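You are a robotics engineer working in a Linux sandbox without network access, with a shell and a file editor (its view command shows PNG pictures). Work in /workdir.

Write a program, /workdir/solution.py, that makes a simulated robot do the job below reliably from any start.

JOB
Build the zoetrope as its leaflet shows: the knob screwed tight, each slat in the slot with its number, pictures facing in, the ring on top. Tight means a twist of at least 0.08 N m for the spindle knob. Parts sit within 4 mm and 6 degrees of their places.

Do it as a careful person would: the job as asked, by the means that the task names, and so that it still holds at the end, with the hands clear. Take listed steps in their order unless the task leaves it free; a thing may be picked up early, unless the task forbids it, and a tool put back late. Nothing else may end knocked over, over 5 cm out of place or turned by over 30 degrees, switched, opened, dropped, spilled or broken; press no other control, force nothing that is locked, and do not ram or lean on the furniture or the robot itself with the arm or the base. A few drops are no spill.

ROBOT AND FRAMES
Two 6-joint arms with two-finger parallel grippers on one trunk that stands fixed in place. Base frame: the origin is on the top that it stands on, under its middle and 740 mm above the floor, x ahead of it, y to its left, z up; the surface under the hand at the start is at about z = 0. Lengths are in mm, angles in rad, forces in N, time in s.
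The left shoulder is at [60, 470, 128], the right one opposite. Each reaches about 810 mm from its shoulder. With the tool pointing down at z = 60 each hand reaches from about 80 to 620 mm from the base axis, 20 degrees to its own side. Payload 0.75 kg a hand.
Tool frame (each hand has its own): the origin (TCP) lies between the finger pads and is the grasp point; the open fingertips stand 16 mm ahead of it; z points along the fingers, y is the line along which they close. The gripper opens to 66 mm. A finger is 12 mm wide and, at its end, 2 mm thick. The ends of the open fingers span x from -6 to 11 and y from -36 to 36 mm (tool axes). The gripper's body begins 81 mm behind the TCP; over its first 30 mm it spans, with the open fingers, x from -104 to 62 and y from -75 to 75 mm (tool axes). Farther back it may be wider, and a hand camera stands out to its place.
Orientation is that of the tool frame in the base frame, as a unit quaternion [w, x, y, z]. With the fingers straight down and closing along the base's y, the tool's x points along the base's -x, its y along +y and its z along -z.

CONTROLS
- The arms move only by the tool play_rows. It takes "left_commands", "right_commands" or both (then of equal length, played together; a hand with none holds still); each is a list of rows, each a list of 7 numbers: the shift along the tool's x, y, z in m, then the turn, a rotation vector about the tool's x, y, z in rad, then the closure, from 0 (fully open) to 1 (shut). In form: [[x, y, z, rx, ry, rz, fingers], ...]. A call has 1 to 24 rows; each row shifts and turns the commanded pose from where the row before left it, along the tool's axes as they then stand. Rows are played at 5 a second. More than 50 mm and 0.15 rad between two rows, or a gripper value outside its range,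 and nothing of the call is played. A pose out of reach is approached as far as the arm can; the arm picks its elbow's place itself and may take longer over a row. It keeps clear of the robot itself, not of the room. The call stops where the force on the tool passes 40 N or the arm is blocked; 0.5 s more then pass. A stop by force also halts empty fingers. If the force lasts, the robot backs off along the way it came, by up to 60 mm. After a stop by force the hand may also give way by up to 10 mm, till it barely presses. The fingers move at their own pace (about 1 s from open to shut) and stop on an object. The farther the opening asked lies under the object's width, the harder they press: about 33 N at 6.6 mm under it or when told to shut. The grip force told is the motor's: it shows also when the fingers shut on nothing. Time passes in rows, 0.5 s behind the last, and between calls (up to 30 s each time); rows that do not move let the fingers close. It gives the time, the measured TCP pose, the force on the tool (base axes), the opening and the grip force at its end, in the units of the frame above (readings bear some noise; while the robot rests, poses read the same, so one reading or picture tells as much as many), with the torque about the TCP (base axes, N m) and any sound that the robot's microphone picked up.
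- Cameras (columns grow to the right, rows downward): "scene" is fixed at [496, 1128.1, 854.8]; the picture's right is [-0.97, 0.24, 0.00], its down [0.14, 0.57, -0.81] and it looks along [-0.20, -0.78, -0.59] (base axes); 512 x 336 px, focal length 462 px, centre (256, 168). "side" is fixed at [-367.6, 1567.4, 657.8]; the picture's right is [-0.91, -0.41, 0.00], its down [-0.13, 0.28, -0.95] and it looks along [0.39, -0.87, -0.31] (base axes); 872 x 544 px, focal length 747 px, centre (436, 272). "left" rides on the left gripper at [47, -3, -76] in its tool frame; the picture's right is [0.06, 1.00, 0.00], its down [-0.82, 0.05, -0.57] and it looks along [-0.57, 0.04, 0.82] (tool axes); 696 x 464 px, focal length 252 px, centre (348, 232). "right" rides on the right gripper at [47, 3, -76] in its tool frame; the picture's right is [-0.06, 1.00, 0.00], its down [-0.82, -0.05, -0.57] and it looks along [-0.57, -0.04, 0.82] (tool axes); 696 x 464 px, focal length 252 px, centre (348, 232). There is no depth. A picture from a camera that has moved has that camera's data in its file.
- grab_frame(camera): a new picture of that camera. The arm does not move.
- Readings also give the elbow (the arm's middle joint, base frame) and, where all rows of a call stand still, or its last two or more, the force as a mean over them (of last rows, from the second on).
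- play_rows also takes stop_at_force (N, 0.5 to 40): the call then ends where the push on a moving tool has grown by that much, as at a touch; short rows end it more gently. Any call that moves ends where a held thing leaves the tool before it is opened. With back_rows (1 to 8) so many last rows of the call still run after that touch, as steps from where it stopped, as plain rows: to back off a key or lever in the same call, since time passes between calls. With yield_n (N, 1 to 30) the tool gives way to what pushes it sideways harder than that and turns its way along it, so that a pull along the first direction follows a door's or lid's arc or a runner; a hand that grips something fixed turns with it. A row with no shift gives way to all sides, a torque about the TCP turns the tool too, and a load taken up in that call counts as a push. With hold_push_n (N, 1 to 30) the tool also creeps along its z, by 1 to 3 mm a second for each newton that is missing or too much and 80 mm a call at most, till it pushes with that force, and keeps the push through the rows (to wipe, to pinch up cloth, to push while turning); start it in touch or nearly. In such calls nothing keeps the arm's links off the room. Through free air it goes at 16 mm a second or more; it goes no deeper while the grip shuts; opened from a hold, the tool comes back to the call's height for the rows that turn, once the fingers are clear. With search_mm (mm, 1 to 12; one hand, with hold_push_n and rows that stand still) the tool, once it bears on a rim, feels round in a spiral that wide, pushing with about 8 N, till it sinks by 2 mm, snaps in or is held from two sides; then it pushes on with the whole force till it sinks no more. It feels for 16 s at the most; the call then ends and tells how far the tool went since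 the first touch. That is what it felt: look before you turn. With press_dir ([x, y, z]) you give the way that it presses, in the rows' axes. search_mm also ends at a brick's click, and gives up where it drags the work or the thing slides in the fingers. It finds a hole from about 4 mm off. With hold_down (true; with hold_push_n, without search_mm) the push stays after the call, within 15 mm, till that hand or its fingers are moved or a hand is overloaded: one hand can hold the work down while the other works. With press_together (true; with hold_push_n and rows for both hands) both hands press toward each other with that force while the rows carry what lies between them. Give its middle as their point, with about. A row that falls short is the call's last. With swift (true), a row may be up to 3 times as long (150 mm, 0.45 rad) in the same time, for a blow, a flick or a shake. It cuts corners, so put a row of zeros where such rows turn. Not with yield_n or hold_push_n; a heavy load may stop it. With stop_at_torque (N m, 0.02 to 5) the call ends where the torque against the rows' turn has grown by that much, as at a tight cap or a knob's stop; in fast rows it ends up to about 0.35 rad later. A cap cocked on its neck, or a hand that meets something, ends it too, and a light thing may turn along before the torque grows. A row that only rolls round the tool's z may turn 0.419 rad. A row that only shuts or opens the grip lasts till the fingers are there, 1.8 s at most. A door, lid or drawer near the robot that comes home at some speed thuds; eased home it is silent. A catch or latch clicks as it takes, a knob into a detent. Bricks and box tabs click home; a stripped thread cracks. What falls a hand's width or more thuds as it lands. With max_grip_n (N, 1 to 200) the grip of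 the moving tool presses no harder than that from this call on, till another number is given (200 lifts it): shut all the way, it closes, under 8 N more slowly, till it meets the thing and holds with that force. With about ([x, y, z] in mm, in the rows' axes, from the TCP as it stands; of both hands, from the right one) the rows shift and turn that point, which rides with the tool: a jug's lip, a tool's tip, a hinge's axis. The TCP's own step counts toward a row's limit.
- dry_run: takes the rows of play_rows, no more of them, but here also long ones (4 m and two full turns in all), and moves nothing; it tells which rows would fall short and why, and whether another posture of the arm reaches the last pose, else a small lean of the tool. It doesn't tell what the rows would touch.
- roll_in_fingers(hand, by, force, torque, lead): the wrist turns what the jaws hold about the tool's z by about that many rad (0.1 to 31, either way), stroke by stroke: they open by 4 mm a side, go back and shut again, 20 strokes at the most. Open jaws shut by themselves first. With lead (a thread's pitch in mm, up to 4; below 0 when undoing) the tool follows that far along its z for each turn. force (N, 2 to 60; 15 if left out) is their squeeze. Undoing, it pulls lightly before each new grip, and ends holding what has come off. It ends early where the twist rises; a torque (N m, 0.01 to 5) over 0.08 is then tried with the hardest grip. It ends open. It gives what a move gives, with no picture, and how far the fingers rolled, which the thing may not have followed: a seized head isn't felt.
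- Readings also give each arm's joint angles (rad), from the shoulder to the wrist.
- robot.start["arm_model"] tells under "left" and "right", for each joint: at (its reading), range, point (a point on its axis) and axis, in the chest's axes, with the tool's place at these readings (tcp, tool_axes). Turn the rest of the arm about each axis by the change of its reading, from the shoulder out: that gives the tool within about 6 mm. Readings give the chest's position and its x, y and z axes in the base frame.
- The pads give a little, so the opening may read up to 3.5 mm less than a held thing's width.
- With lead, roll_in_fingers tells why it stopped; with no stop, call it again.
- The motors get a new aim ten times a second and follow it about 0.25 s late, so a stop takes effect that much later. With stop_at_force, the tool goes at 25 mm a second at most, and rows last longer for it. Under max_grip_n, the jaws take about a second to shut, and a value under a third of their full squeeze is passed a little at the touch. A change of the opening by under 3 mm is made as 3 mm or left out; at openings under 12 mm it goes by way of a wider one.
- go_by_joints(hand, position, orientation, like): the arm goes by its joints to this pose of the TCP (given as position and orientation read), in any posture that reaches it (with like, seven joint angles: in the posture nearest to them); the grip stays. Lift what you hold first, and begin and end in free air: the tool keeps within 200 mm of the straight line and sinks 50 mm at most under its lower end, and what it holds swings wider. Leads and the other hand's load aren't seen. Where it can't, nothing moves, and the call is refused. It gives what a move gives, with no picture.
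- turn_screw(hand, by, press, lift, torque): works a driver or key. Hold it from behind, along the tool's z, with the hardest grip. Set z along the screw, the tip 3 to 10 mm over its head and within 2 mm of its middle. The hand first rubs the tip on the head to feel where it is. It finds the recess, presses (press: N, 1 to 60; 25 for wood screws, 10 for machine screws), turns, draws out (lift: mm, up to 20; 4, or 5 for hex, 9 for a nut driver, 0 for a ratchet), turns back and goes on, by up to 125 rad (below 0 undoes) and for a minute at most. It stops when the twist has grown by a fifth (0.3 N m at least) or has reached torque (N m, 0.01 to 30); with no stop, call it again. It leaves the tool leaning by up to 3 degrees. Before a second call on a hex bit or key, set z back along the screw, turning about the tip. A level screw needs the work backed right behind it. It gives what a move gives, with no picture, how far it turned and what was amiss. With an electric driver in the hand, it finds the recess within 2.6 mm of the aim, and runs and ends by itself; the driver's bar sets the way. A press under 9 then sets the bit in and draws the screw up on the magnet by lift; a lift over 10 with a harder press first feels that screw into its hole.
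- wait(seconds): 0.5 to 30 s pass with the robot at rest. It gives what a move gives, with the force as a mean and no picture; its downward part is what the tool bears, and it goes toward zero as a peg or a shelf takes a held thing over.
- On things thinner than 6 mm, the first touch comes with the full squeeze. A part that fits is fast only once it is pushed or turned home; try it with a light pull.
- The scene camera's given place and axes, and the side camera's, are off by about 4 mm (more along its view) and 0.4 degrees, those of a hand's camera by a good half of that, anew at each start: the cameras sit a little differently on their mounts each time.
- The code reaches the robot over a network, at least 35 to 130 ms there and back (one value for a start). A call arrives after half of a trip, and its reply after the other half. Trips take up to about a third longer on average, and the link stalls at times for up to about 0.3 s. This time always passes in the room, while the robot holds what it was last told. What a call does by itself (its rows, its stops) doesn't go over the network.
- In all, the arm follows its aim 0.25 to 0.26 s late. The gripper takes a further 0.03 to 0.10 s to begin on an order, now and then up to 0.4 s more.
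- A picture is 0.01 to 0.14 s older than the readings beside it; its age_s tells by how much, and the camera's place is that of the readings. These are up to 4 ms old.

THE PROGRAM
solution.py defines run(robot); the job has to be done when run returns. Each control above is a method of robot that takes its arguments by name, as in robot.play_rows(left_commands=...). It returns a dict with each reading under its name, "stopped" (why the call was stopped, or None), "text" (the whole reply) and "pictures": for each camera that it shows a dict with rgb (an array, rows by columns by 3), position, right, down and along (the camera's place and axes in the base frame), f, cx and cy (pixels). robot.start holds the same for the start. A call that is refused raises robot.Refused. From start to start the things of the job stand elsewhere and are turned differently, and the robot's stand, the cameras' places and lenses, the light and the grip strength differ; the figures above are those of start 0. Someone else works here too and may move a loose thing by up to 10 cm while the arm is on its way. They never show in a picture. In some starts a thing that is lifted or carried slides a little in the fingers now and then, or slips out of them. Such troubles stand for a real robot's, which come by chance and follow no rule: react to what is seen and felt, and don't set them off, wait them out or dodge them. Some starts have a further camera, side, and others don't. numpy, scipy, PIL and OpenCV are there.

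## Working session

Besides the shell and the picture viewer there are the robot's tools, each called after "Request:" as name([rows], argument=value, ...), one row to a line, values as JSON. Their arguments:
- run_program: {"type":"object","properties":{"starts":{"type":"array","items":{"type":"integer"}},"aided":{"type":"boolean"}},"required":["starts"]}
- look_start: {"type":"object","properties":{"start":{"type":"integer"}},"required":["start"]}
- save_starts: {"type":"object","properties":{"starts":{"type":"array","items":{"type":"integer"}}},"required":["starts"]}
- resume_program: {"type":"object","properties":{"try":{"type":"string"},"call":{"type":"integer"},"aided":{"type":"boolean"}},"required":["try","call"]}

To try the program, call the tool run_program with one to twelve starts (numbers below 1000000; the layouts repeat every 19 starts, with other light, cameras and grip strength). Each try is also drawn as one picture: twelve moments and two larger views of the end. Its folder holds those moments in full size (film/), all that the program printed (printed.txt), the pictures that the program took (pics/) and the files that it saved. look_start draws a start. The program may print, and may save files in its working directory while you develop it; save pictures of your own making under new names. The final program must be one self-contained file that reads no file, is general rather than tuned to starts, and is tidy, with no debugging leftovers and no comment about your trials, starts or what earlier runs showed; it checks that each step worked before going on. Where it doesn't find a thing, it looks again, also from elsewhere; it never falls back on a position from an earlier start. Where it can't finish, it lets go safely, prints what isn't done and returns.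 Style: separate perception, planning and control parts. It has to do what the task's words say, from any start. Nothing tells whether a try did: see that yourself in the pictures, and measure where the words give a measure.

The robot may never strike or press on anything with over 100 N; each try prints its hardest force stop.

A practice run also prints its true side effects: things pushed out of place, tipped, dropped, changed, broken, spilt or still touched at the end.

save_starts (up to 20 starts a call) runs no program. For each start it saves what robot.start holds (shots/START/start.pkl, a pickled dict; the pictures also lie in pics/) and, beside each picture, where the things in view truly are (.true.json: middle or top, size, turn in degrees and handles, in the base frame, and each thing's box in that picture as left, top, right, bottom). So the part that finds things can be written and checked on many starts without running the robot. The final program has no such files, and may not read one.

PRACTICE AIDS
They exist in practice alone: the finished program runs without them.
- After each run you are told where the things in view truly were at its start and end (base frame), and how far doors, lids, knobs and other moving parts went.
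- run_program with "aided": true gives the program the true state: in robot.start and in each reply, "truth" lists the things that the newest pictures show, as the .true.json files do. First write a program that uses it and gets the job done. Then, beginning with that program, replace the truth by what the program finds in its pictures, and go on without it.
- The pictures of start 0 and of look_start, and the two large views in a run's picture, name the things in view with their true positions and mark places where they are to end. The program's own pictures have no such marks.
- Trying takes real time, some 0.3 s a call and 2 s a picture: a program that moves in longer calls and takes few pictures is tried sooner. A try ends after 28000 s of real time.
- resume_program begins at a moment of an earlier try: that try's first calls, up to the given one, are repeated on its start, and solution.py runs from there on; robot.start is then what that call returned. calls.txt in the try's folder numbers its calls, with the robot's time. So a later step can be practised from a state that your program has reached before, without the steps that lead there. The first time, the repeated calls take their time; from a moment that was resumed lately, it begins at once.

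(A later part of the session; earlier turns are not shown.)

```bash
cd /workdir && for r in 007_start17 027_start81 035_start100 037_start114; do echo == $r; grep -B7 -A5 "left the tool" runs/$r/out.txt | cut -c1-170; done; ls runs | wc -l
```

```text
== 007_start17
right_joint angles: [0.468, -0.197, 0.0, 1.676, 0.009, 1.656, 0.075]
right_elbow: [60.0, -469.9, 433.9]
left joints allow a turn about the tool's z of: [2.967, -2.967]
the left tool went since the first touch: [0.5, -4.1, -3.6]
chest position: [0.0, 0.1, 127.9]
chest axes: [[1.0, 0.0, 0.0], [0.0, 1.0, 0.0], [0.0, 0.0, 1.0]]
stops so far: 1, the hardest at 40 N
stopped in row 3 (left hand): the held thing left the tool; the commanded pose is now the measured one
searched [ 1.76 -5.38 30.32]
down [ 0.26 -2.25 30.23] [  8.7 -17.    0.9] ['stops so far: 1, the hardest at 40 N']
[('zoetrope foot', [330.0, 19.0, 47.0], -98.0, 0), ('brass bearing', [330.0, 19.0, 42.0], -143.0, 0), ('slotted disc', [265.0, 234.0, 22.0], -171.0, 0), ('white spacer', 
slotted disc [-0.01 -0.02  0.06  0.59 -0.56  0.17] 0.9928825622775801 279
settle True
== 027_start81
 691  1090  CAGE left 0 gap 15.1 before [-3.4 -0.4  0. ] target [0. 0. 0.] toolerr [1.  0.2 0.1] yaw 0.0 held [0.5 4.  0.5] opened [-0.   4.6 -0.2] after [0.1 4.  0.1]
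 691  1090  choose_centring [2.8 3.5 0. ] -> (L,[51.9 46.9 19. ]^180.0>135,40.90)
 700  1100  fit_at_seat v117 ring -> fit(0.76,37) fit(0.76,37) d[-0.4 -0.   0.   4.   0.8 -0.2] est [238.8  17.  132.8] ^0.4>0 true [235.0, 20.0, 132.0] ^0>-95.0
 702  1102  fit_at_seat v118 ring -> fit(0.45,31) fit(0.45,31) d[ 4.2 -2.4  0.   0.8  2.6  1.5] est [235.2  18.1 134.4] ^4.8>-0 true [235.0, 20.0, 132.0] ^0>-95.0
 704  1104  fit_at_seat v119 ring -> fit(0.98,123) fit(0.98,123) d[-0.1  0.2 -0.   3.8  1.3 -0.1] est [238.6  17.4 132.9] ^0.2>-0 true [235.0, 20.0, 132.0] ^0>-95.0
 704  1104  CAGE left 18.5 gap 18.3 before [4.5 0.5 0. ] target [4.5 0.5 0. ] toolerr [-1.1 -1.1  1.1] yaw 0.1 held [ 3.4 -2.3 -0.2] opened [2.4 1.3 1.5] after [ 3.6 -1.8
 704  1104  choose_centring [ 3.8  1.3 -0. ] -> (R,[-68.4 -14.7  19. ]^180.0>-75,39.93)
 715  1120  STOPPED stopped in row 2 (right hand): the held thing left the tool; the commanded pose is now the measured one
 716  1120  fit_at_seat v120 ring -> fit(0.90,81) fit(0.90,81) d[-0.3 -0.  -0.  -1.2  2.1  0.2] est [233.7  18.3 133.2] ^0.3>-0 true [230.0, 21.0, 132.0] ^0>-93.0
 718  1122  fit_at_seat v121 ring -> fit(0.93,101) fit(0.93,101) d[-0.   0.1 -0.  -1.   1.9  0. ] est [233.9  18.1 133. ] ^0.1>-0 true [231.0, 21.0, 132.0] ^0>-93.0
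 720  1124  fit_at_seat v122 ring -> fit(0.94,158) fit(0.94,158) d[-0.2  0.1  0.  -0.8  1.9  0.1] est [234.   18.1 133.1] ^0.2>0 true [231.0, 21.0, 132.0] ^0>-93.0
 720  1124  CAGE right 17 gap 16.5 before [-4.  -0.3 -0. ] target [0. 0. 0.] toolerr [0.3 0.7 2.7] yaw -0.0 held [ 0.6 -2.4  0.2] opened [ 0.4 -2.1  0. ] after [ 0.3 -2.1
 720  1124  choose_centring [ 4.3 -1.4  0. ] -> (L,[-68.4  14.7  19. ]^180.0>75,40.90)
== 035_start100
  70   111    way_to_better_site  -> ([235.  20.   0.])
  70   111    way_to_better_site  -> ([235.  20.   0.])
  70   111    choose_grip foot -> (L,[ 0.9 -3.4 70. ]^180.0>105,29.74) tool [179.7 106.1  70. ]^0.0>-75
  74   119    sight v33 foot -> True fit(0.85,125) d[-0.   0.  -0.1  0.4  0.2 -0.2] m1 est [179.4 109.7  47.5] ^0.0>0 true [176.0, 112.0, 47.0] ^0>-97.0
  74   119    refit v33 foot -> True fit(0.85,125) d[-0.   0.  -0.1  0.4  0.2 -0.2] est [179.4 109.7  47.5] ^0.0>0 true [176.0, 112.0, 47.0] ^0>-97.0
  81   127    close_on L -> True gap 7.7 off [-0.5  0.3 -0.1  0.6 -0.7 -0.7]
  81   127    way_to_better_site  -> ([235.  20.   0.])
  85   133    STOPPED stopped in row 1 (left hand): the held thing left the tool; the commanded pose is now the measured one
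  88   138    study L foot
  91   140     sight v34 foot -> True fit(0.86,121) d[ 0.   0.   0.  -7.  15.5  0.1] m32 est [208.   64.5  47.5] ^0.0>0 true [201.0, 74.0, 47.0] ^0>-95.0
  93   142     sight v35 foot -> True fit(0.92,122) d[ 0.  -0.   0.  -3.7  8.3 -0.1] m17 est [204.7  71.7  47.5] ^0.0>0 true [201.0, 74.0, 47.0] ^0>-95.0
  95   145     sight v36 foot -> True fit(0.93,153) d[ 0.1 -0.1 -0.1 -0.5  1.   0.4] m0 est [204.7  71.7  47.5] ^0.0>0 true [201.0, 74.0, 47.0] ^0>-95.0
  97   148     sight v37 foot -> True fit(0.88,126) d[-0.2  0.1  0.5 -0.1  0.  -0.2] m1 est [204.7  71.7  47.5] ^0.0>0 true [201.0, 74.0, 47.0] ^0>-95.0
== 037_start114
 634   930   fit_at_seat v102 12 -> fit(0.92,49) fit(0.92,49) d[-0.8 -0.7 -1.2  0.1  0.6 -1.1] est [167.6   4.5  94.2] ^0.8>-168 true [164.0, 3.0, 95.0] ^0>102.0
 634   930  KEPT ring
 634   930  lay_ring 
 634   930   pick ring
 634   930    choose_grip ring -> (R,[ 51.9 -46.9  19. ]^180.0>-135,39.90) tool [ 308.5 -188.2   28.8]^0.1>45
 638   937    refit v103 ring -> True fit(0.95,120) d[-0.3  0.   0.   0.1  0.2 -0.2] est [ 256.7 -141.1   17.7] ^0.3>0 true [251.0, -144.0, 17.0] ^0>74.0
 643   943    close_on R -> True gap 16.1 off [ 0.1 -0.2 -0.   1.5  0.7 -0. ]
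 645   947   STOPPED stopped in row 5 (right hand): the held thing left the tool; the commanded pose is now the measured one
 645   947   TROUBLE lay_ring the right hand was stopped on its way
 645   947  EXC Trouble('the right hand was stopped on its way') [('mount', 2833), ('mount', 2655), ('lay_ring', 2558), ('travel', 1696)]
 646   948  lay_ring 
 646   948   pick ring
 647   951   TROUBLE lay_ring the ring slipped out of the hand
169
```

```bash
cd /workdir && cat src/10_geometry.py src/20_edges.py
```

```text
"""Builds the zoetrope: bearing, disc, spacer and knob on the spindle, twelve slats, then the ring.

Lengths are in mm and angles in rad. A pose is a 4 x 4 matrix in the base frame. A twist is a
turn about a pose's own origin (three numbers, base axes) followed by a shift (three numbers).
"""
import contextlib
import copy
import functools
import itertools
import math
from collections import namedtuple

import cv2
import numpy as np
from scipy.optimize import linear_sum_assignment
from scipy.sparse.csgraph import dijkstra
from scipy.spatial import ConvexHull, cKDTree
from scipy.spatial.transform import Rotation

# ======================================================================================
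# Geometry
# ======================================================================================

DEG = math.pi / 180
X, Y, Z = np.eye(3)
SIDES = ("left", "right")


class Trouble(Exception):
    """A step that did not work."""


def turn(vector):
    """Rotation matrix of a rotation vector."""
    return cv2.Rodrigues(np.array(vector, float))[0]


def turn_of(matrix):
    """Rotation vector of a rotation matrix."""
    return Rotation.from_matrix(matrix).as_rotvec()


def unit(vector):
    vector = np.asarray(vector, float)
    return vector / np.maximum(np.linalg.norm(vector, axis=-1, keepdims=True), 1e-12)


def length(vector):
    return float(np.linalg.norm(vector))


def wrapped(angle, period=2 * math.pi):
    return (angle + period / 2) % period - period / 2


def heading(vector):
    return math.atan2(vector[1], vector[0])


def toward(angle):
    return np.array([math.cos(angle), math.sin(angle), 0.0])


def pose(position=(0, 0, 0), axes=None):
    result = np.eye(4)
    result[:3, 3] = position
    if axes is not None:
        result[:3, :3] = axes
    return result


def inverse(frame):
    return pose(-frame[:3, :3].T @ frame[:3, 3], frame[:3, :3].T)


def carry(frame, points):
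    """Points given in a frame, expressed in the frame's parent."""
    return np.asarray(points, float) @ frame[:3, :3].T + frame[:3, 3]


def shifted(frame, shift):
    return pose(frame[:3, 3] + shift, frame[:3, :3])


def twisted(frame, twist):
    return pose(frame[:3, 3] + twist[3:], turn(twist[:3]) @ frame[:3, :3])


def twist_between(first, second):
    return np.r_[turn_of(second[:3, :3] @ first[:3, :3].T), second[:3, 3] - first[:3, 3]]


def turned_about(point, vector):
    """The motion that turns everything about a point."""
    axes = turn(vector)
    return pose(point - axes @ point, axes)


def turn_onto(first, second):
    """The least rotation that takes one direction onto another."""
    axis = np.cross(first, second)
    return turn(unit(axis) * math.atan2(length(axis), float(np.dot(first, second))))


def tilt_of(frame):
    return math.acos(min(1.0, max(-1.0, frame[2, 2])))


def cross_matrix(v):
    return np.array([[0, -v[2], v[1]], [v[2], 0, -v[0]], [-v[1], v[0], 0]])


def tool_axes(yaw, lean=0.0, bank=0.0):
    """Fingers down with the camera looking toward the heading yaw; lean swings the fingers that way."""
    return turn(yaw * Z) @ turn(-lean * Y) @ turn(bank * X) @ np.diag([-1.0, 1.0, -1.0])


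def spread(turns, shifts):
    """Covariance of a twist from its standard deviations."""
    return np.diag(np.r_[np.broadcast_to(turns, 3), np.broadcast_to(shifts, 3)] ** 2)


def spread_in(frame, turns, shifts, point):
    """Covariance of a twist at a point, from standard deviations about a frame's origin and along its axes."""
    move = np.block([[np.eye(3), np.zeros((3, 3))], [cross_matrix(frame[:3, 3] - point), np.eye(3)]])
    move = move @ np.kron(np.eye(2), frame[:3, :3])
    return move @ spread(turns, shifts) @ move.T


class Chain:
    """An arm's six joints, taken from the robot's own model, and the errors that it may have."""

    USED = [0, 1, 3, 4, 5, 6]
    # Joint zeros, sag under gravity, tilts of the axes, shifts of the links, the camera's mount.
    ERRORS = np.r_[np.array([0.8, 0.8, 0.8, 2, 2, 2]) * DEG, np.full(6, 0.25 * DEG), np.full(18, 0.25 * DEG),
                   np.full(3, 2.0), np.full(15, 0.8), np.full(3, 0.25 * DEG), np.full(3, 2.5)]
    MOUNT = slice(48, 54)

    def __init__(self, model, chest):
        at = np.array(model["at"])[self.USED]
        self.limits = np.array(model["range"])[self.USED]
        self.points = carry(chest, np.array(model["point"])[self.USED])
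        self.axes = unit(np.array(model["axis"])[self.USED]) @ chest[:3, :3].T
        self.home = chest @ pose(model["tcp"], Rotation.from_matrix(np.array(model["tool_axes"]).T).as_matrix())
        self.home, self.points, self.axes, _ = self.walk(-at)
        self.shoulder = self.points[1]
        upper = self.points[2] - self.shoulder
        self.upper, self.kink = length(upper), math.atan2(upper[0], upper[2])
        self.fore = length(self.points[4] - self.points[2])
        self.hand = length(self.home[:3, 3] - self.points[4])

    def walk(self, joints, errors=None):
        """The tool's pose, and each joint's point, axis and link rotation."""
        frame, points, axes, links = np.eye(4), [], [], []
        for j in range(6):
            links.append(frame[:3, :3])
            if errors is not None:
                slip = turned_about(self.points[j], errors[12 + 3 * j:15 + 3 * j])
                frame = frame @ shifted(slip, errors[30 + 3 * j:33 + 3 * j])
            points.append(carry(frame, self.points[j]))
            axes.append(frame[:3, :3] @ self.axes[j])
            frame = frame @ turned_about(self.points[j], self.axes[j] * joints[j])
        return frame @ self.home, np.array(points), np.array(axes), links

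    def forward(self, joints):
        return self.walk(joints)[0]

    def jacobian(self, joints, point):
        """Twist at a point per unit of each joint."""
        _, points, axes, _ = self.walk(joints)
        return np.r_[axes.T, np.cross(axes, point - points).T]

    def levers(self, joints):
        """The tool's ideal pose, and roughly how hard gravity pulls at each joint."""
        ideal, points, axes, _ = self.walk(joints)
        arms = points - ideal[:3, 3]
        return ideal, (arms[:, 0] * axes[:, 1] - arms[:, 1] * axes[:, 0]) / np.array([500, 500, 500, 200, 200, 200])

    def distortion(self, joints, errors):
        """The motion from the tool's read pose to its true one."""
        ideal, lever = self.levers(joints)
        return self.walk(joints + errors[:6] + errors[6:12] * lever, errors)[0] @ inverse(ideal)

    def distortion_slopes(self, joints, errors):
        """The twist of that motion, at the origin, per unit of each error."""
        lever = self.levers(joints)[1]
        _, points, axes, links = self.walk(joints + errors[:6] + errors[6:12] * lever, errors)
        screws = np.r_[axes.T, np.cross(points, axes).T]
        tilts = [np.r_[link, cross_matrix(point) @ link] for link, point in zip(links, points)]
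        shifts = [np.r_[np.zeros((3, 3)), link] for link in links]
        return np.hstack([screws, screws * lever] + tilts + shifts + [np.zeros((6, 6))])

    def elbow_y(self, joints):
        """Where the upper arm ends, across the table."""
        return self.shoulder[1] + self.upper * math.sin(joints[1]) * math.sin(joints[0]) * np.sign(self.axes[0, 2])

    def solve(self, tool, margin=0.0):
        """Joint angles for a pose with the elbow up, or None where a joint is within margin of its end."""
        wrist = tool[:3, 3] - self.hand * tool[:3, 2] - self.shoulder
        cosine = (wrist @ wrist - self.upper ** 2 - self.fore ** 2) / (2 * self.upper * self.fore)
        if abs(cosine) > 1 or math.acos(cosine) < 2 * margin:
            return None
        bend, yaw = math.acos(cosine), heading(wrist)
        lift = math.atan2(math.hypot(*wrist[:2]), wrist[2]) - self.kink
        lift -= math.atan2(self.fore * math.sin(bend), self.upper + self.fore * cosine)
        rest = (turn(yaw * Z) @ turn((lift + bend + self.kink) * Y)).T @ tool[:3, :3] @ self.home[:3, :3].T
        joints = np.array([yaw, lift, bend + self.kink, math.atan2(rest[1, 2], rest[0, 2]),
                           math.acos(min(1.0, rest[2, 2])), math.atan2(rest[2, 1], -rest[2, 0])])
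        joints[[0, 3, 5]] *= np.sign(self.axes[[0, 3, 5], 2])
        if (joints < self.limits[:, 0] + margin).any() or (joints > self.limits[:, 1] - margin).any():
            return None
        return joints


# ======================================================================================
# Perception: pictures, and fitting a part's outline to their edges
# ======================================================================================

CAMERA = {"left": pose((47.05, -3, -76), turn((-0.4905, -0.4618, 1.4590))),
          "right": pose((47.05, 3, -76), turn((-0.4688, -0.4971, 1.5748)))}

# Colour weights whose sum rises across an edge, from the inside of a thing to its outside.
ANY_STEP = np.zeros(3)
OUT_OF_DARK = np.full(3, 1 / 3)
OUT_OF_GREEN = np.array([1.0, -0.5, 0.0])
OUT_OF_RED = np.array([-0.25, 0.7, 0.0])
OUT_OF_BRASS = np.array([0.0, -0.25, 0.8])
OUT_OF_WOOD = np.array([-0.7, 0.0, 0.5])
OUT_OF_WHITE = np.array([0.0, -0.2, -0.6])

# For hue (degrees), saturation and value: where a colour begins, is full, is still full and ends.
ALL_HUES = (-62, -61, 301, 302)
TINTS = {"green": ((70, 90, 165, 185), (0.12, 0.24, 2, 3), (0.05, 0.12, 0.5, 0.65)),
         "red": ((-25, -12, 15, 23), (0.35, 0.5, 2, 3), (0.1, 0.2, 2, 3)),
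         "brass": ((30, 37, 58, 70), (0.45, 0.65, 2, 3), (0.15, 0.3, 2, 3)),
         "wood": ((15, 25, 68, 85), (0.1, 0.2, 0.6, 0.7), (0.3, 0.45, 2, 3)),
         "white": (ALL_HUES, (-2, -1, 0.14, 0.26), (0.3, 1.0, 2, 3)),
         "dark": (ALL_HUES, (-2, -1, 2, 3), (-2, -1, 0.15, 0.6))}

Outline = namedtuple("Outline", "points tangents outward contrast weight")
Fit = namedtuple("Fit", "pose information gradient share count")


def edge(points, tangents, outward, contrast, weight=1.0, keep=slice(None)):
    count = len(points)
    parts = [np.broadcast_to(part, (count, 3)) for part in (points, tangents, outward, contrast)]
    return Outline(*(part[keep] for part in parts + [np.full(count, weight)]))


def line_edge(first, second, outward, contrast, count, weight=1.0, inset=0.12):
    first, second = np.asarray(first, float), np.asarray(second, float)
    points = first + np.linspace(inset, 1 - inset, count)[:, None] * (second - first)
    return edge(points, unit(second - first), outward, contrast, weight)


def rim(count):
    angles = np.arange(count) * 2 * math.pi / count
    return np.c_[np.cos(angles), np.sin(angles), np.zeros(count)]


def circle_edge(radius, height, contrast, count, weight=1.0, eye=None, half=0):
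    """A circle round the z axis; half is 1 for the part whose wall faces the eye and -1 for the rest."""
    radial = rim(count)
    keep = half * (radial @ eye - radius) > 0.08 * length(eye[:2]) if half else slice(None)
    return edge(radial * radius + height * Z, np.cross(Z, radial), radial, contrast, weight, keep)


def flank_edges(radius, low, high, contrast, count, eye, weight=1.0):
    """The two lines along which a cylinder's wall turns away from the eye."""
    if length(eye[:2]) < 2 * radius:
        return []
    swing = math.acos(radius / length(eye[:2]))
    radials = [toward(heading(eye) + sign * swing) for sign in (1, -1)]
    return [line_edge(radius * r + low * Z, radius * r + high * Z, r, contrast, count, weight) for r in radials]


def joined(edges):
    return Outline(*(np.concatenate(parts) for parts in zip(*edges)))


def placed(outline, frame):
    axes = frame[:3, :3].T
    return outline._replace(points=carry(frame, outline.points), tangents=outline.tangents @ axes,
                            outward=outline.outward @ axes)


class View:
    """One picture with its camera's pose, and a mask of what is known to be hidden in it."""

    def __init__(self, picture, camera):
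        self.rgb = picture["rgb"].astype(np.float32)
        self.tints = {}
        self.focal = picture["f"]
        self.centre = np.array([picture["cx"], picture["cy"]]) - 0.5
        self.camera = camera
        self.hidden = np.zeros(self.rgb.shape[:2], np.uint8)

    @property
    def eye(self):
        return self.camera[:3, 3]

    def project(self, points):
        local = (np.asarray(points, float) - self.eye) @ self.camera[:3, :3]
        return local[..., :2] / np.maximum(local[..., 2:], 1.0) * self.focal + self.centre

    def rays(self, pixels):
        flat = (np.asarray(pixels, float) - self.centre) / self.focal
        return np.concatenate([flat, np.ones(flat.shape[:-1] + (1,))], -1) @ self.camera[:3, :3].T

    def at_height(self, pixels, height):
        rays = self.rays(pixels)
        return self.eye + rays * (height - self.eye[2]) / np.minimum(rays[..., 2:], -1e-3)

    def sample(self, pixels, image=None):
        pixels = np.asarray(pixels, np.float32)
        return cv2.remap(self.rgb if image is None else image, pixels[..., 0], pixels[..., 1], cv2.INTER_CUBIC,
                         borderMode=cv2.BORDER_REPLICATE)

    def shows(self, pixels, border=4):
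        rows, columns = self.hidden.shape
        inside = ((pixels > border) & (pixels < (columns - 1 - border, rows - 1 - border))).all(-1)
        spots = np.clip(np.round(pixels), 0, (columns - 1, rows - 1)).astype(int)
        return inside & (self.hidden[spots[..., 1], spots[..., 0]] == 0)

    def without(self, hulls, border=2):
        """The same view with the pictures of some convex bodies marked as hidden."""
        view = copy.copy(self)
        view.hidden = self.hidden.copy()
        for corners in hulls:
            if ((corners - self.eye) @ self.camera[:3, 2]).max() > 5:
                hull = cv2.convexHull(np.round(np.clip(self.project(corners), -8000, 8000)).astype(np.int32))
                cv2.fillConvexPoly(view.hidden, hull, 1)
                cv2.polylines(view.hidden, [hull], True, 1, 2 * border)
        return view

    def tint(self, name):
        """How much each pixel is of this colour, from 0 to 1."""
        if name not in self.tints:
            hsv = cv2.cvtColor(cv2.GaussianBlur(self.rgb, (0, 0), 0.7) / 255, cv2.COLOR_RGB2HSV)
            hsv[..., 0] = (hsv[..., 0] + 60) % 360 - 60
            self.tints[name] = np.prod([np.interp(hsv[..., i], knees, (0, 1, 1, 0))
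                                        for i, knees in enumerate(TINTS[name])], 0).astype(np.float32)
        return self.tints[name]

    def steps(self, pixels, normals, contrast, reach):
        """How far along its normal the best edge lies from each pixel, and how strong it is."""
        offsets = np.arange(-reach - 1.0, reach + 1.01, 0.5)
        profile = self.sample(pixels[:, None] + offsets[None, :, None] * normals[:, None])
        change, offsets = profile[:, 2:] - profile[:, :-2], offsets[1:-1]
        strength = np.where(contrast.any(1)[:, None], np.einsum("nsc,nc->ns", change, contrast),
                            np.linalg.norm(change, axis=2) / 2)
        before, peak, after = strength[:, :-2], strength[:, 1:-1], strength[:, 2:]
        nearness = np.exp(-0.5 * (offsets[1:-1] / reach) ** 2)
        score = np.where((peak >= before) & (peak >= after), peak, 0)
        best = np.arange(len(pixels)), (score * nearness).argmax(1)
        bend = np.minimum(before[best] - 2 * peak[best] + after[best], -1e-6)
        return offsets[1:-1][best[1]] + np.clip(0.25 * (before[best] - after[best]) / bend, -0.5, 0.5), score[best]


def edge_terms(view, outline, origin, reach, floor=5.0):
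    """For a placed outline: each visible point's gap to the picture's edge, its slope by a twist, its weight."""
    outline = Outline(*(part[view.shows(view.project(outline.points))] for part in outline))
    if not len(outline.points):
        return np.zeros(0), np.zeros((0, 6)), np.zeros(0)
    pixels = view.project(outline.points)
    along = unit(view.project(outline.points + 0.1 * outline.tangents) - pixels)
    normals = np.c_[-along[:, 1], along[:, 0]]
    normals *= np.where(((view.project(outline.points + 0.1 * outline.outward) - pixels) * normals).sum(1) < 0,
                        -1, 1)[:, None]
    gaps, strength = view.steps(pixels, normals, outline.contrast, reach)
    by_shift = np.stack([((view.project(outline.points + 0.01 * axis) - pixels) * normals).sum(1) * 100
                         for axis in (X, Y, Z)], 1)
    slopes = np.c_[np.cross(outline.points - origin, by_shift), by_shift]
    return gaps, slopes, outline.weight * np.clip(strength / floor - 1, 0, 1)


def fit_outline(views, shape, start, covariance, reaches=(3, 2, 1.5, 1.5), guess=None):
    """The pose near start at which shape(eye) lies best on the edges in the views."""
    prior, current = np.linalg.inv(covariance), start if guess is None else guess
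    for reach in reaches:
        terms = [edge_terms(view, placed(shape(carry(inverse(current), view.eye)), current), current[:3, 3], reach)
                 for view in views]
        gaps, slopes, weights = (np.concatenate(parts) for parts in zip(*terms))
        away, step = twist_between(start, current), np.zeros(6)
        for scale in (reach, reach / 2, reach / 3, reach / 4):
            robust = weights / (1 + ((gaps - slopes @ step) / scale) ** 2) ** 2 / max(0.45, reach / 5) ** 2
            information = slopes.T @ (slopes * robust[:, None])
            step = np.linalg.solve(information + prior, slopes.T @ (robust * gaps) - prior @ away)
        current = twisted(current, step)
    misfit = gaps - slopes @ step
    good = int(((np.abs(misfit) < 0.8) & (weights > 0)).sum())
    return Fit(current, information, slopes.T @ (robust * misfit), good / max(len(gaps), 1), good)


def best_fit(views, shape, start, covariance, guesses, reaches=(3, 2, 1.5, 1.5)):
    """The fit that explains the most edge, of those begun at these guesses; nearness to start breaks ties."""
    def merit(fit):
        away = twist_between(start, fit.pose)
        return fit.share * fit.count ** 0.25 - 0.004 * away @ np.linalg.solve(covariance, away)

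    return max((fit_outline(views, shape, start, covariance, reaches, guess) for guess in guesses), key=merit)


def fit_points(view, points, pixels, start, covariance):
    """The pose near start at which a thing's points show at these pixels."""
    prior, current = np.linalg.inv(covariance), start
    for scale in (100, 30, 10, 3, 2, 2):
        world = carry(current, points)
        seen = view.project(world)
        by_shift = np.stack([(view.project(world + 0.01 * axis) - seen) * 100 for axis in (X, Y, Z)], 2)
        slopes = np.concatenate([np.cross((world - current[:3, 3])[:, None], by_shift), by_shift], 2).reshape(-1, 6)
        weights = np.repeat(1 / (1 + ((pixels - seen) ** 2).sum(1) / scale ** 2), 2)
        pull = slopes.T @ (weights * (pixels - seen).ravel()) - prior @ twist_between(start, current)
        current = twisted(current, np.linalg.solve(slopes.T @ (slopes * weights[:, None]) + prior, pull))
    return current


def blobs(mask, least, most=10 ** 6):
    """The pixels (column, row) of each connected patch of a mask."""
    count, labels, stats, _ = cv2.connectedComponentsWithStats(mask.astype(np.uint8))
    for label in range(1, count):
        left, top, width, height, area = stats[label]
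        if least <= area <= most:
            yield np.argwhere(labels[top:top + height, left:left + width] == label)[:, ::-1] + (left, top)
```

```bash
cd /workdir && cat src/25_shapes.py src/35_read.py src/40_filter.py
```

```text
# ======================================================================================
# Perception: the parts and their outlines, each in its own frame (z up its axis from its underside)
# ======================================================================================

FOOT_RADIUS, FOOT_RIM, COLLAR_RADIUS, COLLAR_TOP = 61.6, 9.7, 12.4, 36.0
SPINDLE_RADIUS, SPINDLE_TOP = 3.87, 95.0
DISC_RADIUS, RIM_INNER, RIM_TOP, HUB_RADIUS, HUB_TOP, BORE = 78.0, 60.15, 16.0, 11.85, 26.0, 4.3
SLOT_RADIUS, SLOT_LENGTH, SLOT_WIDTH = 68.15, 30.8, 3.5
SLAT_THICKNESS, SLAT_WIDTH, SLAT_HEIGHT, SLOT_DEPTH = 3.0, 30.0, 85.0, 11.5
RING_RADIUS, RING_INNER, RING_HEIGHT = 77.8, 60.9, 16.0
RACK_PITCH, RACK_BAR, BOARD_TOP = 54.0, 21.0, 9.0
BOARD_NEAR, BOARD_FAR, BOARD_HALF = -255.0, 25.0, 165.0     # from the middle of its row of slats
LEAFLET_HALF, LEAFLET_LEAN, LEAFLET_DEPTH, LEAFLET_HEIGHT = 210.0, 134.0, 193.0, 265.0
CLOTH_RADIUS, CLOTH_HEIGHT, CLOTH_HANG = 85.0, 55.0, 170.0      # crumpled; and how far it hangs from a pinch
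FINGER_TIP, PAD_MIDDLE, FULL_GAP = 16.0, 3.5, 66.0
NUMBERS = range(1, 13)
SEATS = {"foot": 0.0, "bearing": COLLAR_TOP, "disc": 48.0, "spacer": 74.0, "knob": 86.0, "ring": 125.0}
RACK_PLACES = [pose((0, (i - 2.5) * RACK_PITCH, BOARD_TOP)) for i in range(6)]

Tube = namedtuple("Tube", "radius height bore tint contrast")
TUBES = {"bearing": Tube(13.0, 12.0, BORE, "brass", OUT_OF_BRASS),
         "spacer": Tube(9.5, 12.0, BORE, "white", OUT_OF_WHITE),
         "knob": Tube(13.1, 15.8, 0.0, "red", OUT_OF_RED)}


def finger_outline(gap):
    edges = []
    for mirror in (np.array([1, 1, 1]), np.array([1, -1, 1])):
        for first, second, outward, count in (((12.9, 10.8, -4), (9, 1.6, 16), (1, 0.3, 0.3), 12),
                                              ((9, 0, 16), (-0.96, 0, 16), (0, -1, 0.3), 8),
                                              ((-0.96, 0, 16), (-7.87, 1.8, -4), (-0.3, -1, 0), 12)):
            ends = [(np.array(end) + Y * gap / 2) * mirror for end in (first, second)]
            edges.append(line_edge(*ends, np.array(outward) * mirror, OUT_OF_DARK, count, inset=0.15))
    return joined(edges)


def finger_hulls(gap):
    """Two convex bodies for each finger that together cover its picture."""
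    tip = [(9, 0, 16), (9, 1.6, 16), (-1, 0, 16), (-20, 4, -40), (20, 4, -40), (20, 27, -40), (-20, 27, -40)]
    root = [(24, 2, -42), (24, 30, -42), (-20, 2, -42), (20, 2, -66), (20, 30, -66), (-20, 2, -66)]
    return [(np.array(body) + Y * gap / 2) * (1, sign, 1) for sign in (1, -1) for body in (tip, root)]


def foot_base_outline(eye):
    return joined([circle_edge(FOOT_RADIUS, 0, OUT_OF_GREEN, 120, 0.5, eye, 1),
                   circle_edge(FOOT_RADIUS, FOOT_RIM, OUT_OF_GREEN, 120, 1.0, eye, -1)])


def spindle_outline(eye, bare_from):
    return joined(flank_edges(SPINDLE_RADIUS, bare_from + 3, SPINDLE_TOP - 8, ANY_STEP, 14, eye, 0.5)
                  + [circle_edge(SPINDLE_RADIUS - 1, SPINDLE_TOP, ANY_STEP, 12, 0.2, eye, -1)])


def foot_outline(eye):
    return joined([foot_base_outline(eye), spindle_outline(eye, COLLAR_TOP),
                   circle_edge(COLLAR_RADIUS, COLLAR_TOP, ANY_STEP, 32, 0.7, eye, 1)])


def slot_frame(number):
    """A slot's mouth in the disc's frame (slot 12 lies along x): x outward, z up."""
    angle = -number * math.pi / 6
    return pose(SLOT_RADIUS * toward(angle) + RIM_TOP * Z, turn(angle * Z))


def slot_outline(number):
    half_x, half_y = X * SLOT_WIDTH / 2, Y * SLOT_LENGTH / 2
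    edges = [line_edge(s * half_x - half_y, s * half_x + half_y, s * X, OUT_OF_DARK, 6) for s in (1, -1)]
    edges += [line_edge(s * half_y - half_x, s * half_y + half_x, s * Y, OUT_OF_DARK, 2, inset=0.4) for s in (1, -1)]
    return placed(joined(edges), slot_frame(number))


SLOT_OUTLINES = {number: slot_outline(number) for number in NUMBERS}


def disc_outline(eye, slots=NUMBERS, bare_hub=True):
    edges = [SLOT_OUTLINES[number] for number in slots]
    edges += [circle_edge(DISC_RADIUS, RIM_TOP, ANY_STEP, 144, 0.25),
              circle_edge(RIM_INNER, RIM_TOP, ANY_STEP, 120, 0.2)]
    if bare_hub:
        edges += [circle_edge(BORE, HUB_TOP, OUT_OF_DARK, 16), circle_edge(HUB_RADIUS, HUB_TOP, ANY_STEP, 24, 0.5)]
    else:
        edges.append(circle_edge(DISC_RADIUS, 0, ANY_STEP, 144, 0.2, eye, 1))
    return joined(edges)


def tube_outline(eye, tube):
    """A short cylinder seen from anywhere, with a bore unless that is 0."""
    radius, height, bore, _, contrast = tube
    radial = rim(48)
    wall = (radial @ eye - radius) / length(eye)
    edges = flank_edges(radius, 0, height, contrast, 5, eye)
    for level, normal in ((0, -Z), (height, Z)):
        face = (eye - level * Z) @ normal > 0
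        circle = (radial * radius + level * Z, np.cross(Z, radial))
        if face:
            edges.append(edge(*circle, radial, contrast, 1.0, wall < -0.03))
            edges.append(edge(*circle, radial, ANY_STEP, 0.5, wall > 0.15))
            if bore:
                edges.append(circle_edge(bore, level, OUT_OF_DARK, 16))
        else:
            edges.append(edge(*circle, normal, contrast, 0.5, wall > 0.1))
    return joined(edges)


def ring_outline(eye):
    return joined([circle_edge(RING_RADIUS, RING_HEIGHT, OUT_OF_RED, 144, 1.0, eye, -1),
                   circle_edge(RING_RADIUS, 0, OUT_OF_RED, 144, 0.3, eye, 1),
                   circle_edge(RING_INNER, RING_HEIGHT, ANY_STEP, 120, 0.5)])


def slat_outline(eye, low=0.0, high=SLAT_HEIGHT):
    """The silhouette of a slat between two heights; its picture faces along -x."""
    half = np.array([SLAT_THICKNESS, SLAT_WIDTH, SLAT_HEIGHT]) / 2
    eye, edges = eye - half[2] * Z, []
    for along, (first, second) in enumerate(((1, 2), (0, 2), (0, 1))):
        for one, other in itertools.product((-1, 1), repeat=2):
            if (one * eye[first] > half[first]) != (other * eye[second] > half[second]):
                outward = one * np.eye(3)[first] + other * np.eye(3)[second]
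                middle, reach = outward * half + half[2] * Z, np.eye(3)[along] * half
                edges.append(line_edge(middle - reach, middle + reach, outward, OUT_OF_DARK, (3, 10, 24)[along],
                                       inset=(0.3, 0.08, 0.02)[along]))
    outline = joined(edges)
    between = np.abs(outline.points[:, 2] - (low + high) / 2) < (high - low) / 2 + 0.01
    return Outline(*(part[between] for part in outline))


def rack_outline(eye):
    return joined([placed(slat_outline(eye - place[:3, 3], RACK_BAR - BOARD_TOP + 2), place) for place in RACK_PLACES])


def drum(radius, low, high, count=16):
    return np.r_[rim(count) * radius + low * Z, rim(count) * radius + high * Z]


def box(xs, ys, zs):
    return np.array(list(itertools.product(xs, ys, zs)), float)


def bodies(name):
    """The corners of convex bodies that together make up a thing; a number stands for that slat."""
    if name in TUBES:
        return [drum(TUBES[name].radius, 0, TUBES[name].height)]
    if name == "foot":
        return [drum(FOOT_RADIUS, 0, FOOT_RIM + 2), drum(COLLAR_RADIUS, 0, COLLAR_TOP, 8),
                drum(SPINDLE_RADIUS, 0, SPINDLE_TOP, 6)]
    if name == "disc":
        return [drum(DISC_RADIUS, 0, RIM_TOP, 24), drum(HUB_RADIUS, 0, HUB_TOP, 8)]
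    if name == "ring":
        wall = box((RING_INNER, RING_RADIUS + 1), (-13, 13), (0, RING_HEIGHT))
        return [wall @ turn(step * 20 * DEG * Z) for step in range(18)]
    if name == "cloth":
        return [drum(CLOTH_RADIUS, 0, CLOTH_HEIGHT)]
    if name == "leaflet":
        return [np.array([(x, y, z) for y in (-LEAFLET_HALF, LEAFLET_HALF)
                          for x, z in ((0, 0), (LEAFLET_LEAN, LEAFLET_HEIGHT), (LEAFLET_DEPTH, 0))])]
    return [box((-SLAT_THICKNESS / 2, SLAT_THICKNESS / 2), (-SLAT_WIDTH / 2, SLAT_WIDTH / 2), (0, SLAT_HEIGHT))]


def middle_of(name, frame):
    return carry(frame, np.concatenate(bodies(name)).mean(0))


def board_outline(eye):
    """The near edge and the sides of a board's top."""
    corners = [(x, y, BOARD_TOP) for x, y in ((0, -BOARD_HALF), (BOARD_NEAR, -BOARD_HALF),
                                              (BOARD_NEAR, BOARD_HALF), (0, BOARD_HALF))]
    return joined([line_edge(first, second, outward, OUT_OF_WOOD, 40, 0.3, 0.02)
                   for first, second, outward in zip(corners, corners[1:], (-Y, -X, Y))])


# ======================================================================================
# Perception: reading the numbers on the slats and on the disc's dial
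# ======================================================================================

# Pen strokes of the digits; each point is two hex figures, 0 to 8 across and 0 to 12 upward.
STROKES = ("4c 2b 19 06 13 21 40 61 73 86 79 6b 4c", "1a 4c 40,10 80", "19 2b 4c 6b 79 67 23 00 80",
           "0b 1c 4c 7b 79 57 46 65 83 61 40 21 02", "60 6c 03 83", "7c 0c 17 48 77 84 71 40 11 02",
           "6b 4c 1b 08 13 31 40 61 84 67 48 05", "0c 8c 45 30",
           "46 27 0a 1c 4c 7c 89 67 46 15 03 11 40 71 83 75 46", "11 40 61 84 89 6b 4c 1b 08 25 44 87")
DIAL_RADIUS, DIAL_FLOOR, DIAL_TYPE = 45.5, 7.0, 11.0
SLAT_NUMBER_HEIGHT, SLAT_TYPE = 69.0, 15.5


def number_image(number):
    """A number in ink on blank paper, 28 pixels tall on a sheet of 36 by 48."""
    image, figures = np.zeros((144, 192), np.float32), str(number)
    for place, figure in enumerate(figures):
        for stroke in STROKES[int(figure)].split(","):
            points = np.array([(int(x, 16) - 4, 6 - int(y, 16)) for x, y in stroke.split()])
            points = points * (8.3 - 0.8 * len(figures), 8) + (96 + 76 * (place - (len(figures) - 1) / 2), 72)
            cv2.polylines(image, [points.astype(np.int32)], False, 1, 17)
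    return cv2.GaussianBlur(cv2.resize(image, (48, 36), interpolation=cv2.INTER_AREA), (0, 0), 1.3)


NUMBER_IMAGES = {number: number_image(number) for number in NUMBERS}


def likeness(view, middle, right, up, height, numbers):
    """How well print of this height at this place matches each number; zeros where it is out of sight."""
    columns, rows = np.meshgrid(np.arange(-27.5, 28), np.arange(-22.5, 23))
    pixels = view.project(middle + (columns[..., None] * right - rows[..., None] * up) * height / 28)
    if view.shows(pixels).mean() < 0.9:
        return np.zeros(len(numbers))
    ink = -view.sample(pixels).mean(2)
    return np.array([cv2.matchTemplate(ink, NUMBER_IMAGES[n], cv2.TM_CCOEFF_NORMED).max() for n in numbers])


def read_slat(view, slat):
    """How well a slat's face matches each of the twelve numbers."""
    middle = carry(slat, (-SLAT_THICKNESS / 2, 0, SLAT_NUMBER_HEIGHT))
    return likeness(view, middle, -slat[:3, 1], slat[:3, 2], SLAT_TYPE, NUMBERS)


def read_dial(view, disc):
    """How far the disc's frame has to turn till its numbers match, or None where the reading is unsure."""
    def score(frame):
        return sum(max(0.0, likeness(view, carry(frame, DIAL_RADIUS * toward(-n * 30 * DEG) + DIAL_FLOOR * Z),
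                                     -frame[:3, 1], frame[:3, 0], DIAL_TYPE, [n])[0] - 0.4) for n in NUMBERS)

    for angles in (np.r_[-16:17:2, 30:331:30] * DEG, np.arange(0, 360, 3) * DEG):
        scores = np.array([score(disc @ pose(axes=turn(angle * Z))) for angle in angles])
        best = angles[scores.argmax()]
        near = np.abs(wrapped(angles - best)) < 7 * DEG
        if scores.max() > 1.5 * scores[~near].max() + 0.4:
            return best + np.average(wrapped(angles - best), weights=near * np.maximum(scores - scores.max() / 2, 0))
    return None


# ======================================================================================
# Perception: calibrating the arms against the things that their cameras see
# ======================================================================================

class Calibration:
    """A Kalman filter over both arms' errors and the poses of the landmarks (the foot and the disc)."""

    PICTURE_NOISE = spread(0.06 * DEG, 0.15)

    def __init__(self, chains):
        self.chains = chains
        size = len(Chain.ERRORS)
        self.block = {"left": slice(0, size), "right": slice(size, 2 * size),
                      "foot": slice(2 * size, 2 * size + 6), "disc": slice(2 * size + 6, 2 * size + 12)}
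        self.errors = {side: np.zeros(size) for side in SIDES}
        self.landmarks, self.misfit = {}, 0.0
        self.covariance = np.diag(np.r_[Chain.ERRORS, Chain.ERRORS, np.ones(12)] ** 2)

    def mount(self, side):
        """The camera's pose in its tool's frame."""
        return twisted(CAMERA[side], self.errors[side][Chain.MOUNT])

    def true_tool(self, side, joints, read):
        return self.chains[side].distortion(joints, self.errors[side]) @ read

    def joints_for(self, side, tool, margin=0.0):
        """The joint readings at which the tool truly is at this pose, or None."""
        chain, read = self.chains[side], tool
        for _ in range(3):
            joints = chain.solve(read)
            if joints is None:
                return None
            read = inverse(chain.distortion(joints, self.errors[side])) @ tool
        return chain.solve(read, margin)

    def refresh(self, view):
        """Gives a hand's view the poses that follow from the present estimate."""
        view.tool = self.true_tool(view.side, view.joints, view.read)
        view.camera = view.tool @ self.mount(view.side)
        return view

    def set_landmark(self, name, frame, covariance):
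        block = self.block[name]
        self.landmarks[name] = frame
        self.covariance[block, :] = self.covariance[:, block] = 0
        self.covariance[block, block] = covariance

    def loosen(self, name, covariance):
        self.covariance[self.block[name], self.block[name]] += covariance

    def distrust(self, side):
        self.covariance[self.block[side], self.block[side]] += np.diag(Chain.ERRORS ** 2) / 4

    def sensitivity(self, view, point, name=None):
        """How the apparent pose of a thing at this point changes with the state, and the picture's own noise."""
        def moved_to_point(origin):
            return np.block([[np.eye(3), np.zeros((3, 3))], [cross_matrix(origin - point), np.eye(3)]])

        arm = self.chains[view.side].distortion_slopes(view.joints, self.errors[view.side])
        arm = moved_to_point(np.zeros(3)) @ arm
        from_eye = moved_to_point(view.eye)
        arm[:, Chain.MOUNT] = from_eye @ np.kron(np.eye(2), view.tool[:3, :3])
        slopes = np.zeros((6, len(self.covariance)))
        slopes[:, self.block[view.side]] = -arm
        if name:
            slopes[:, self.block[name]] = np.eye(6)
        return slopes, from_eye @ self.PICTURE_NOISE @ from_eye.T

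    def doubt(self, view, point, name=None):
        """Covariance of the pose at which a thing appears in a view."""
        slopes, noise = self.sensitivity(view, point, name)
        return slopes @ self.covariance @ slopes.T + noise

    def observe(self, view, name, fit):
        """Learns from a landmark's fit. False where it disagrees too much with what is known."""
        slopes, noise = self.sensitivity(view, fit.pose[:3, 3], name)
        noise = noise + 0.002 * slopes @ self.covariance @ slopes.T
        return self.update(fit, twist_between(self.landmarks[name], fit.pose), slopes, noise)

    def observe_fingers(self, side, fit):
        """Learns the mount from a fit of the fingers, made in the tool's frame."""
        slopes = np.zeros((6, len(self.covariance)))
        slopes[:, self.block[side]][:, Chain.MOUNT] = -np.block(
            [[np.eye(3), np.zeros((3, 3))], [cross_matrix(self.mount(side)[:3, 3]), np.eye(3)]])
        return self.update(fit, twist_between(np.eye(4), fit.pose), slopes, spread(1 * DEG, 0.3))

    def update(self, fit, surprise, slopes, noise):
        values, vectors = np.linalg.eigh(fit.information)
        known = values > 1e-6
        root = (vectors[:, known] * np.sqrt(values[known])).T
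        surprise = root @ surprise + vectors[:, known].T @ fit.gradient / np.sqrt(values[known])
        slopes = root @ slopes
        variance = slopes @ self.covariance @ slopes.T + root @ noise @ root.T + np.eye(len(root))
        self.misfit = float(surprise @ np.linalg.solve(variance, surprise))
        if self.misfit > 60:
            return False
        gain = np.linalg.solve(variance * max(1.0, self.misfit / 15), slopes @ self.covariance).T
        change = gain @ surprise
        self.covariance = self.covariance - gain @ slopes @ self.covariance
        self.covariance = (self.covariance + self.covariance.T) / 2
        for side in SIDES:
            self.errors[side] = self.errors[side] + change[self.block[side]]
        for name, frame in self.landmarks.items():
            self.landmarks[name] = twisted(frame, change[self.block[name]])
        return True
```

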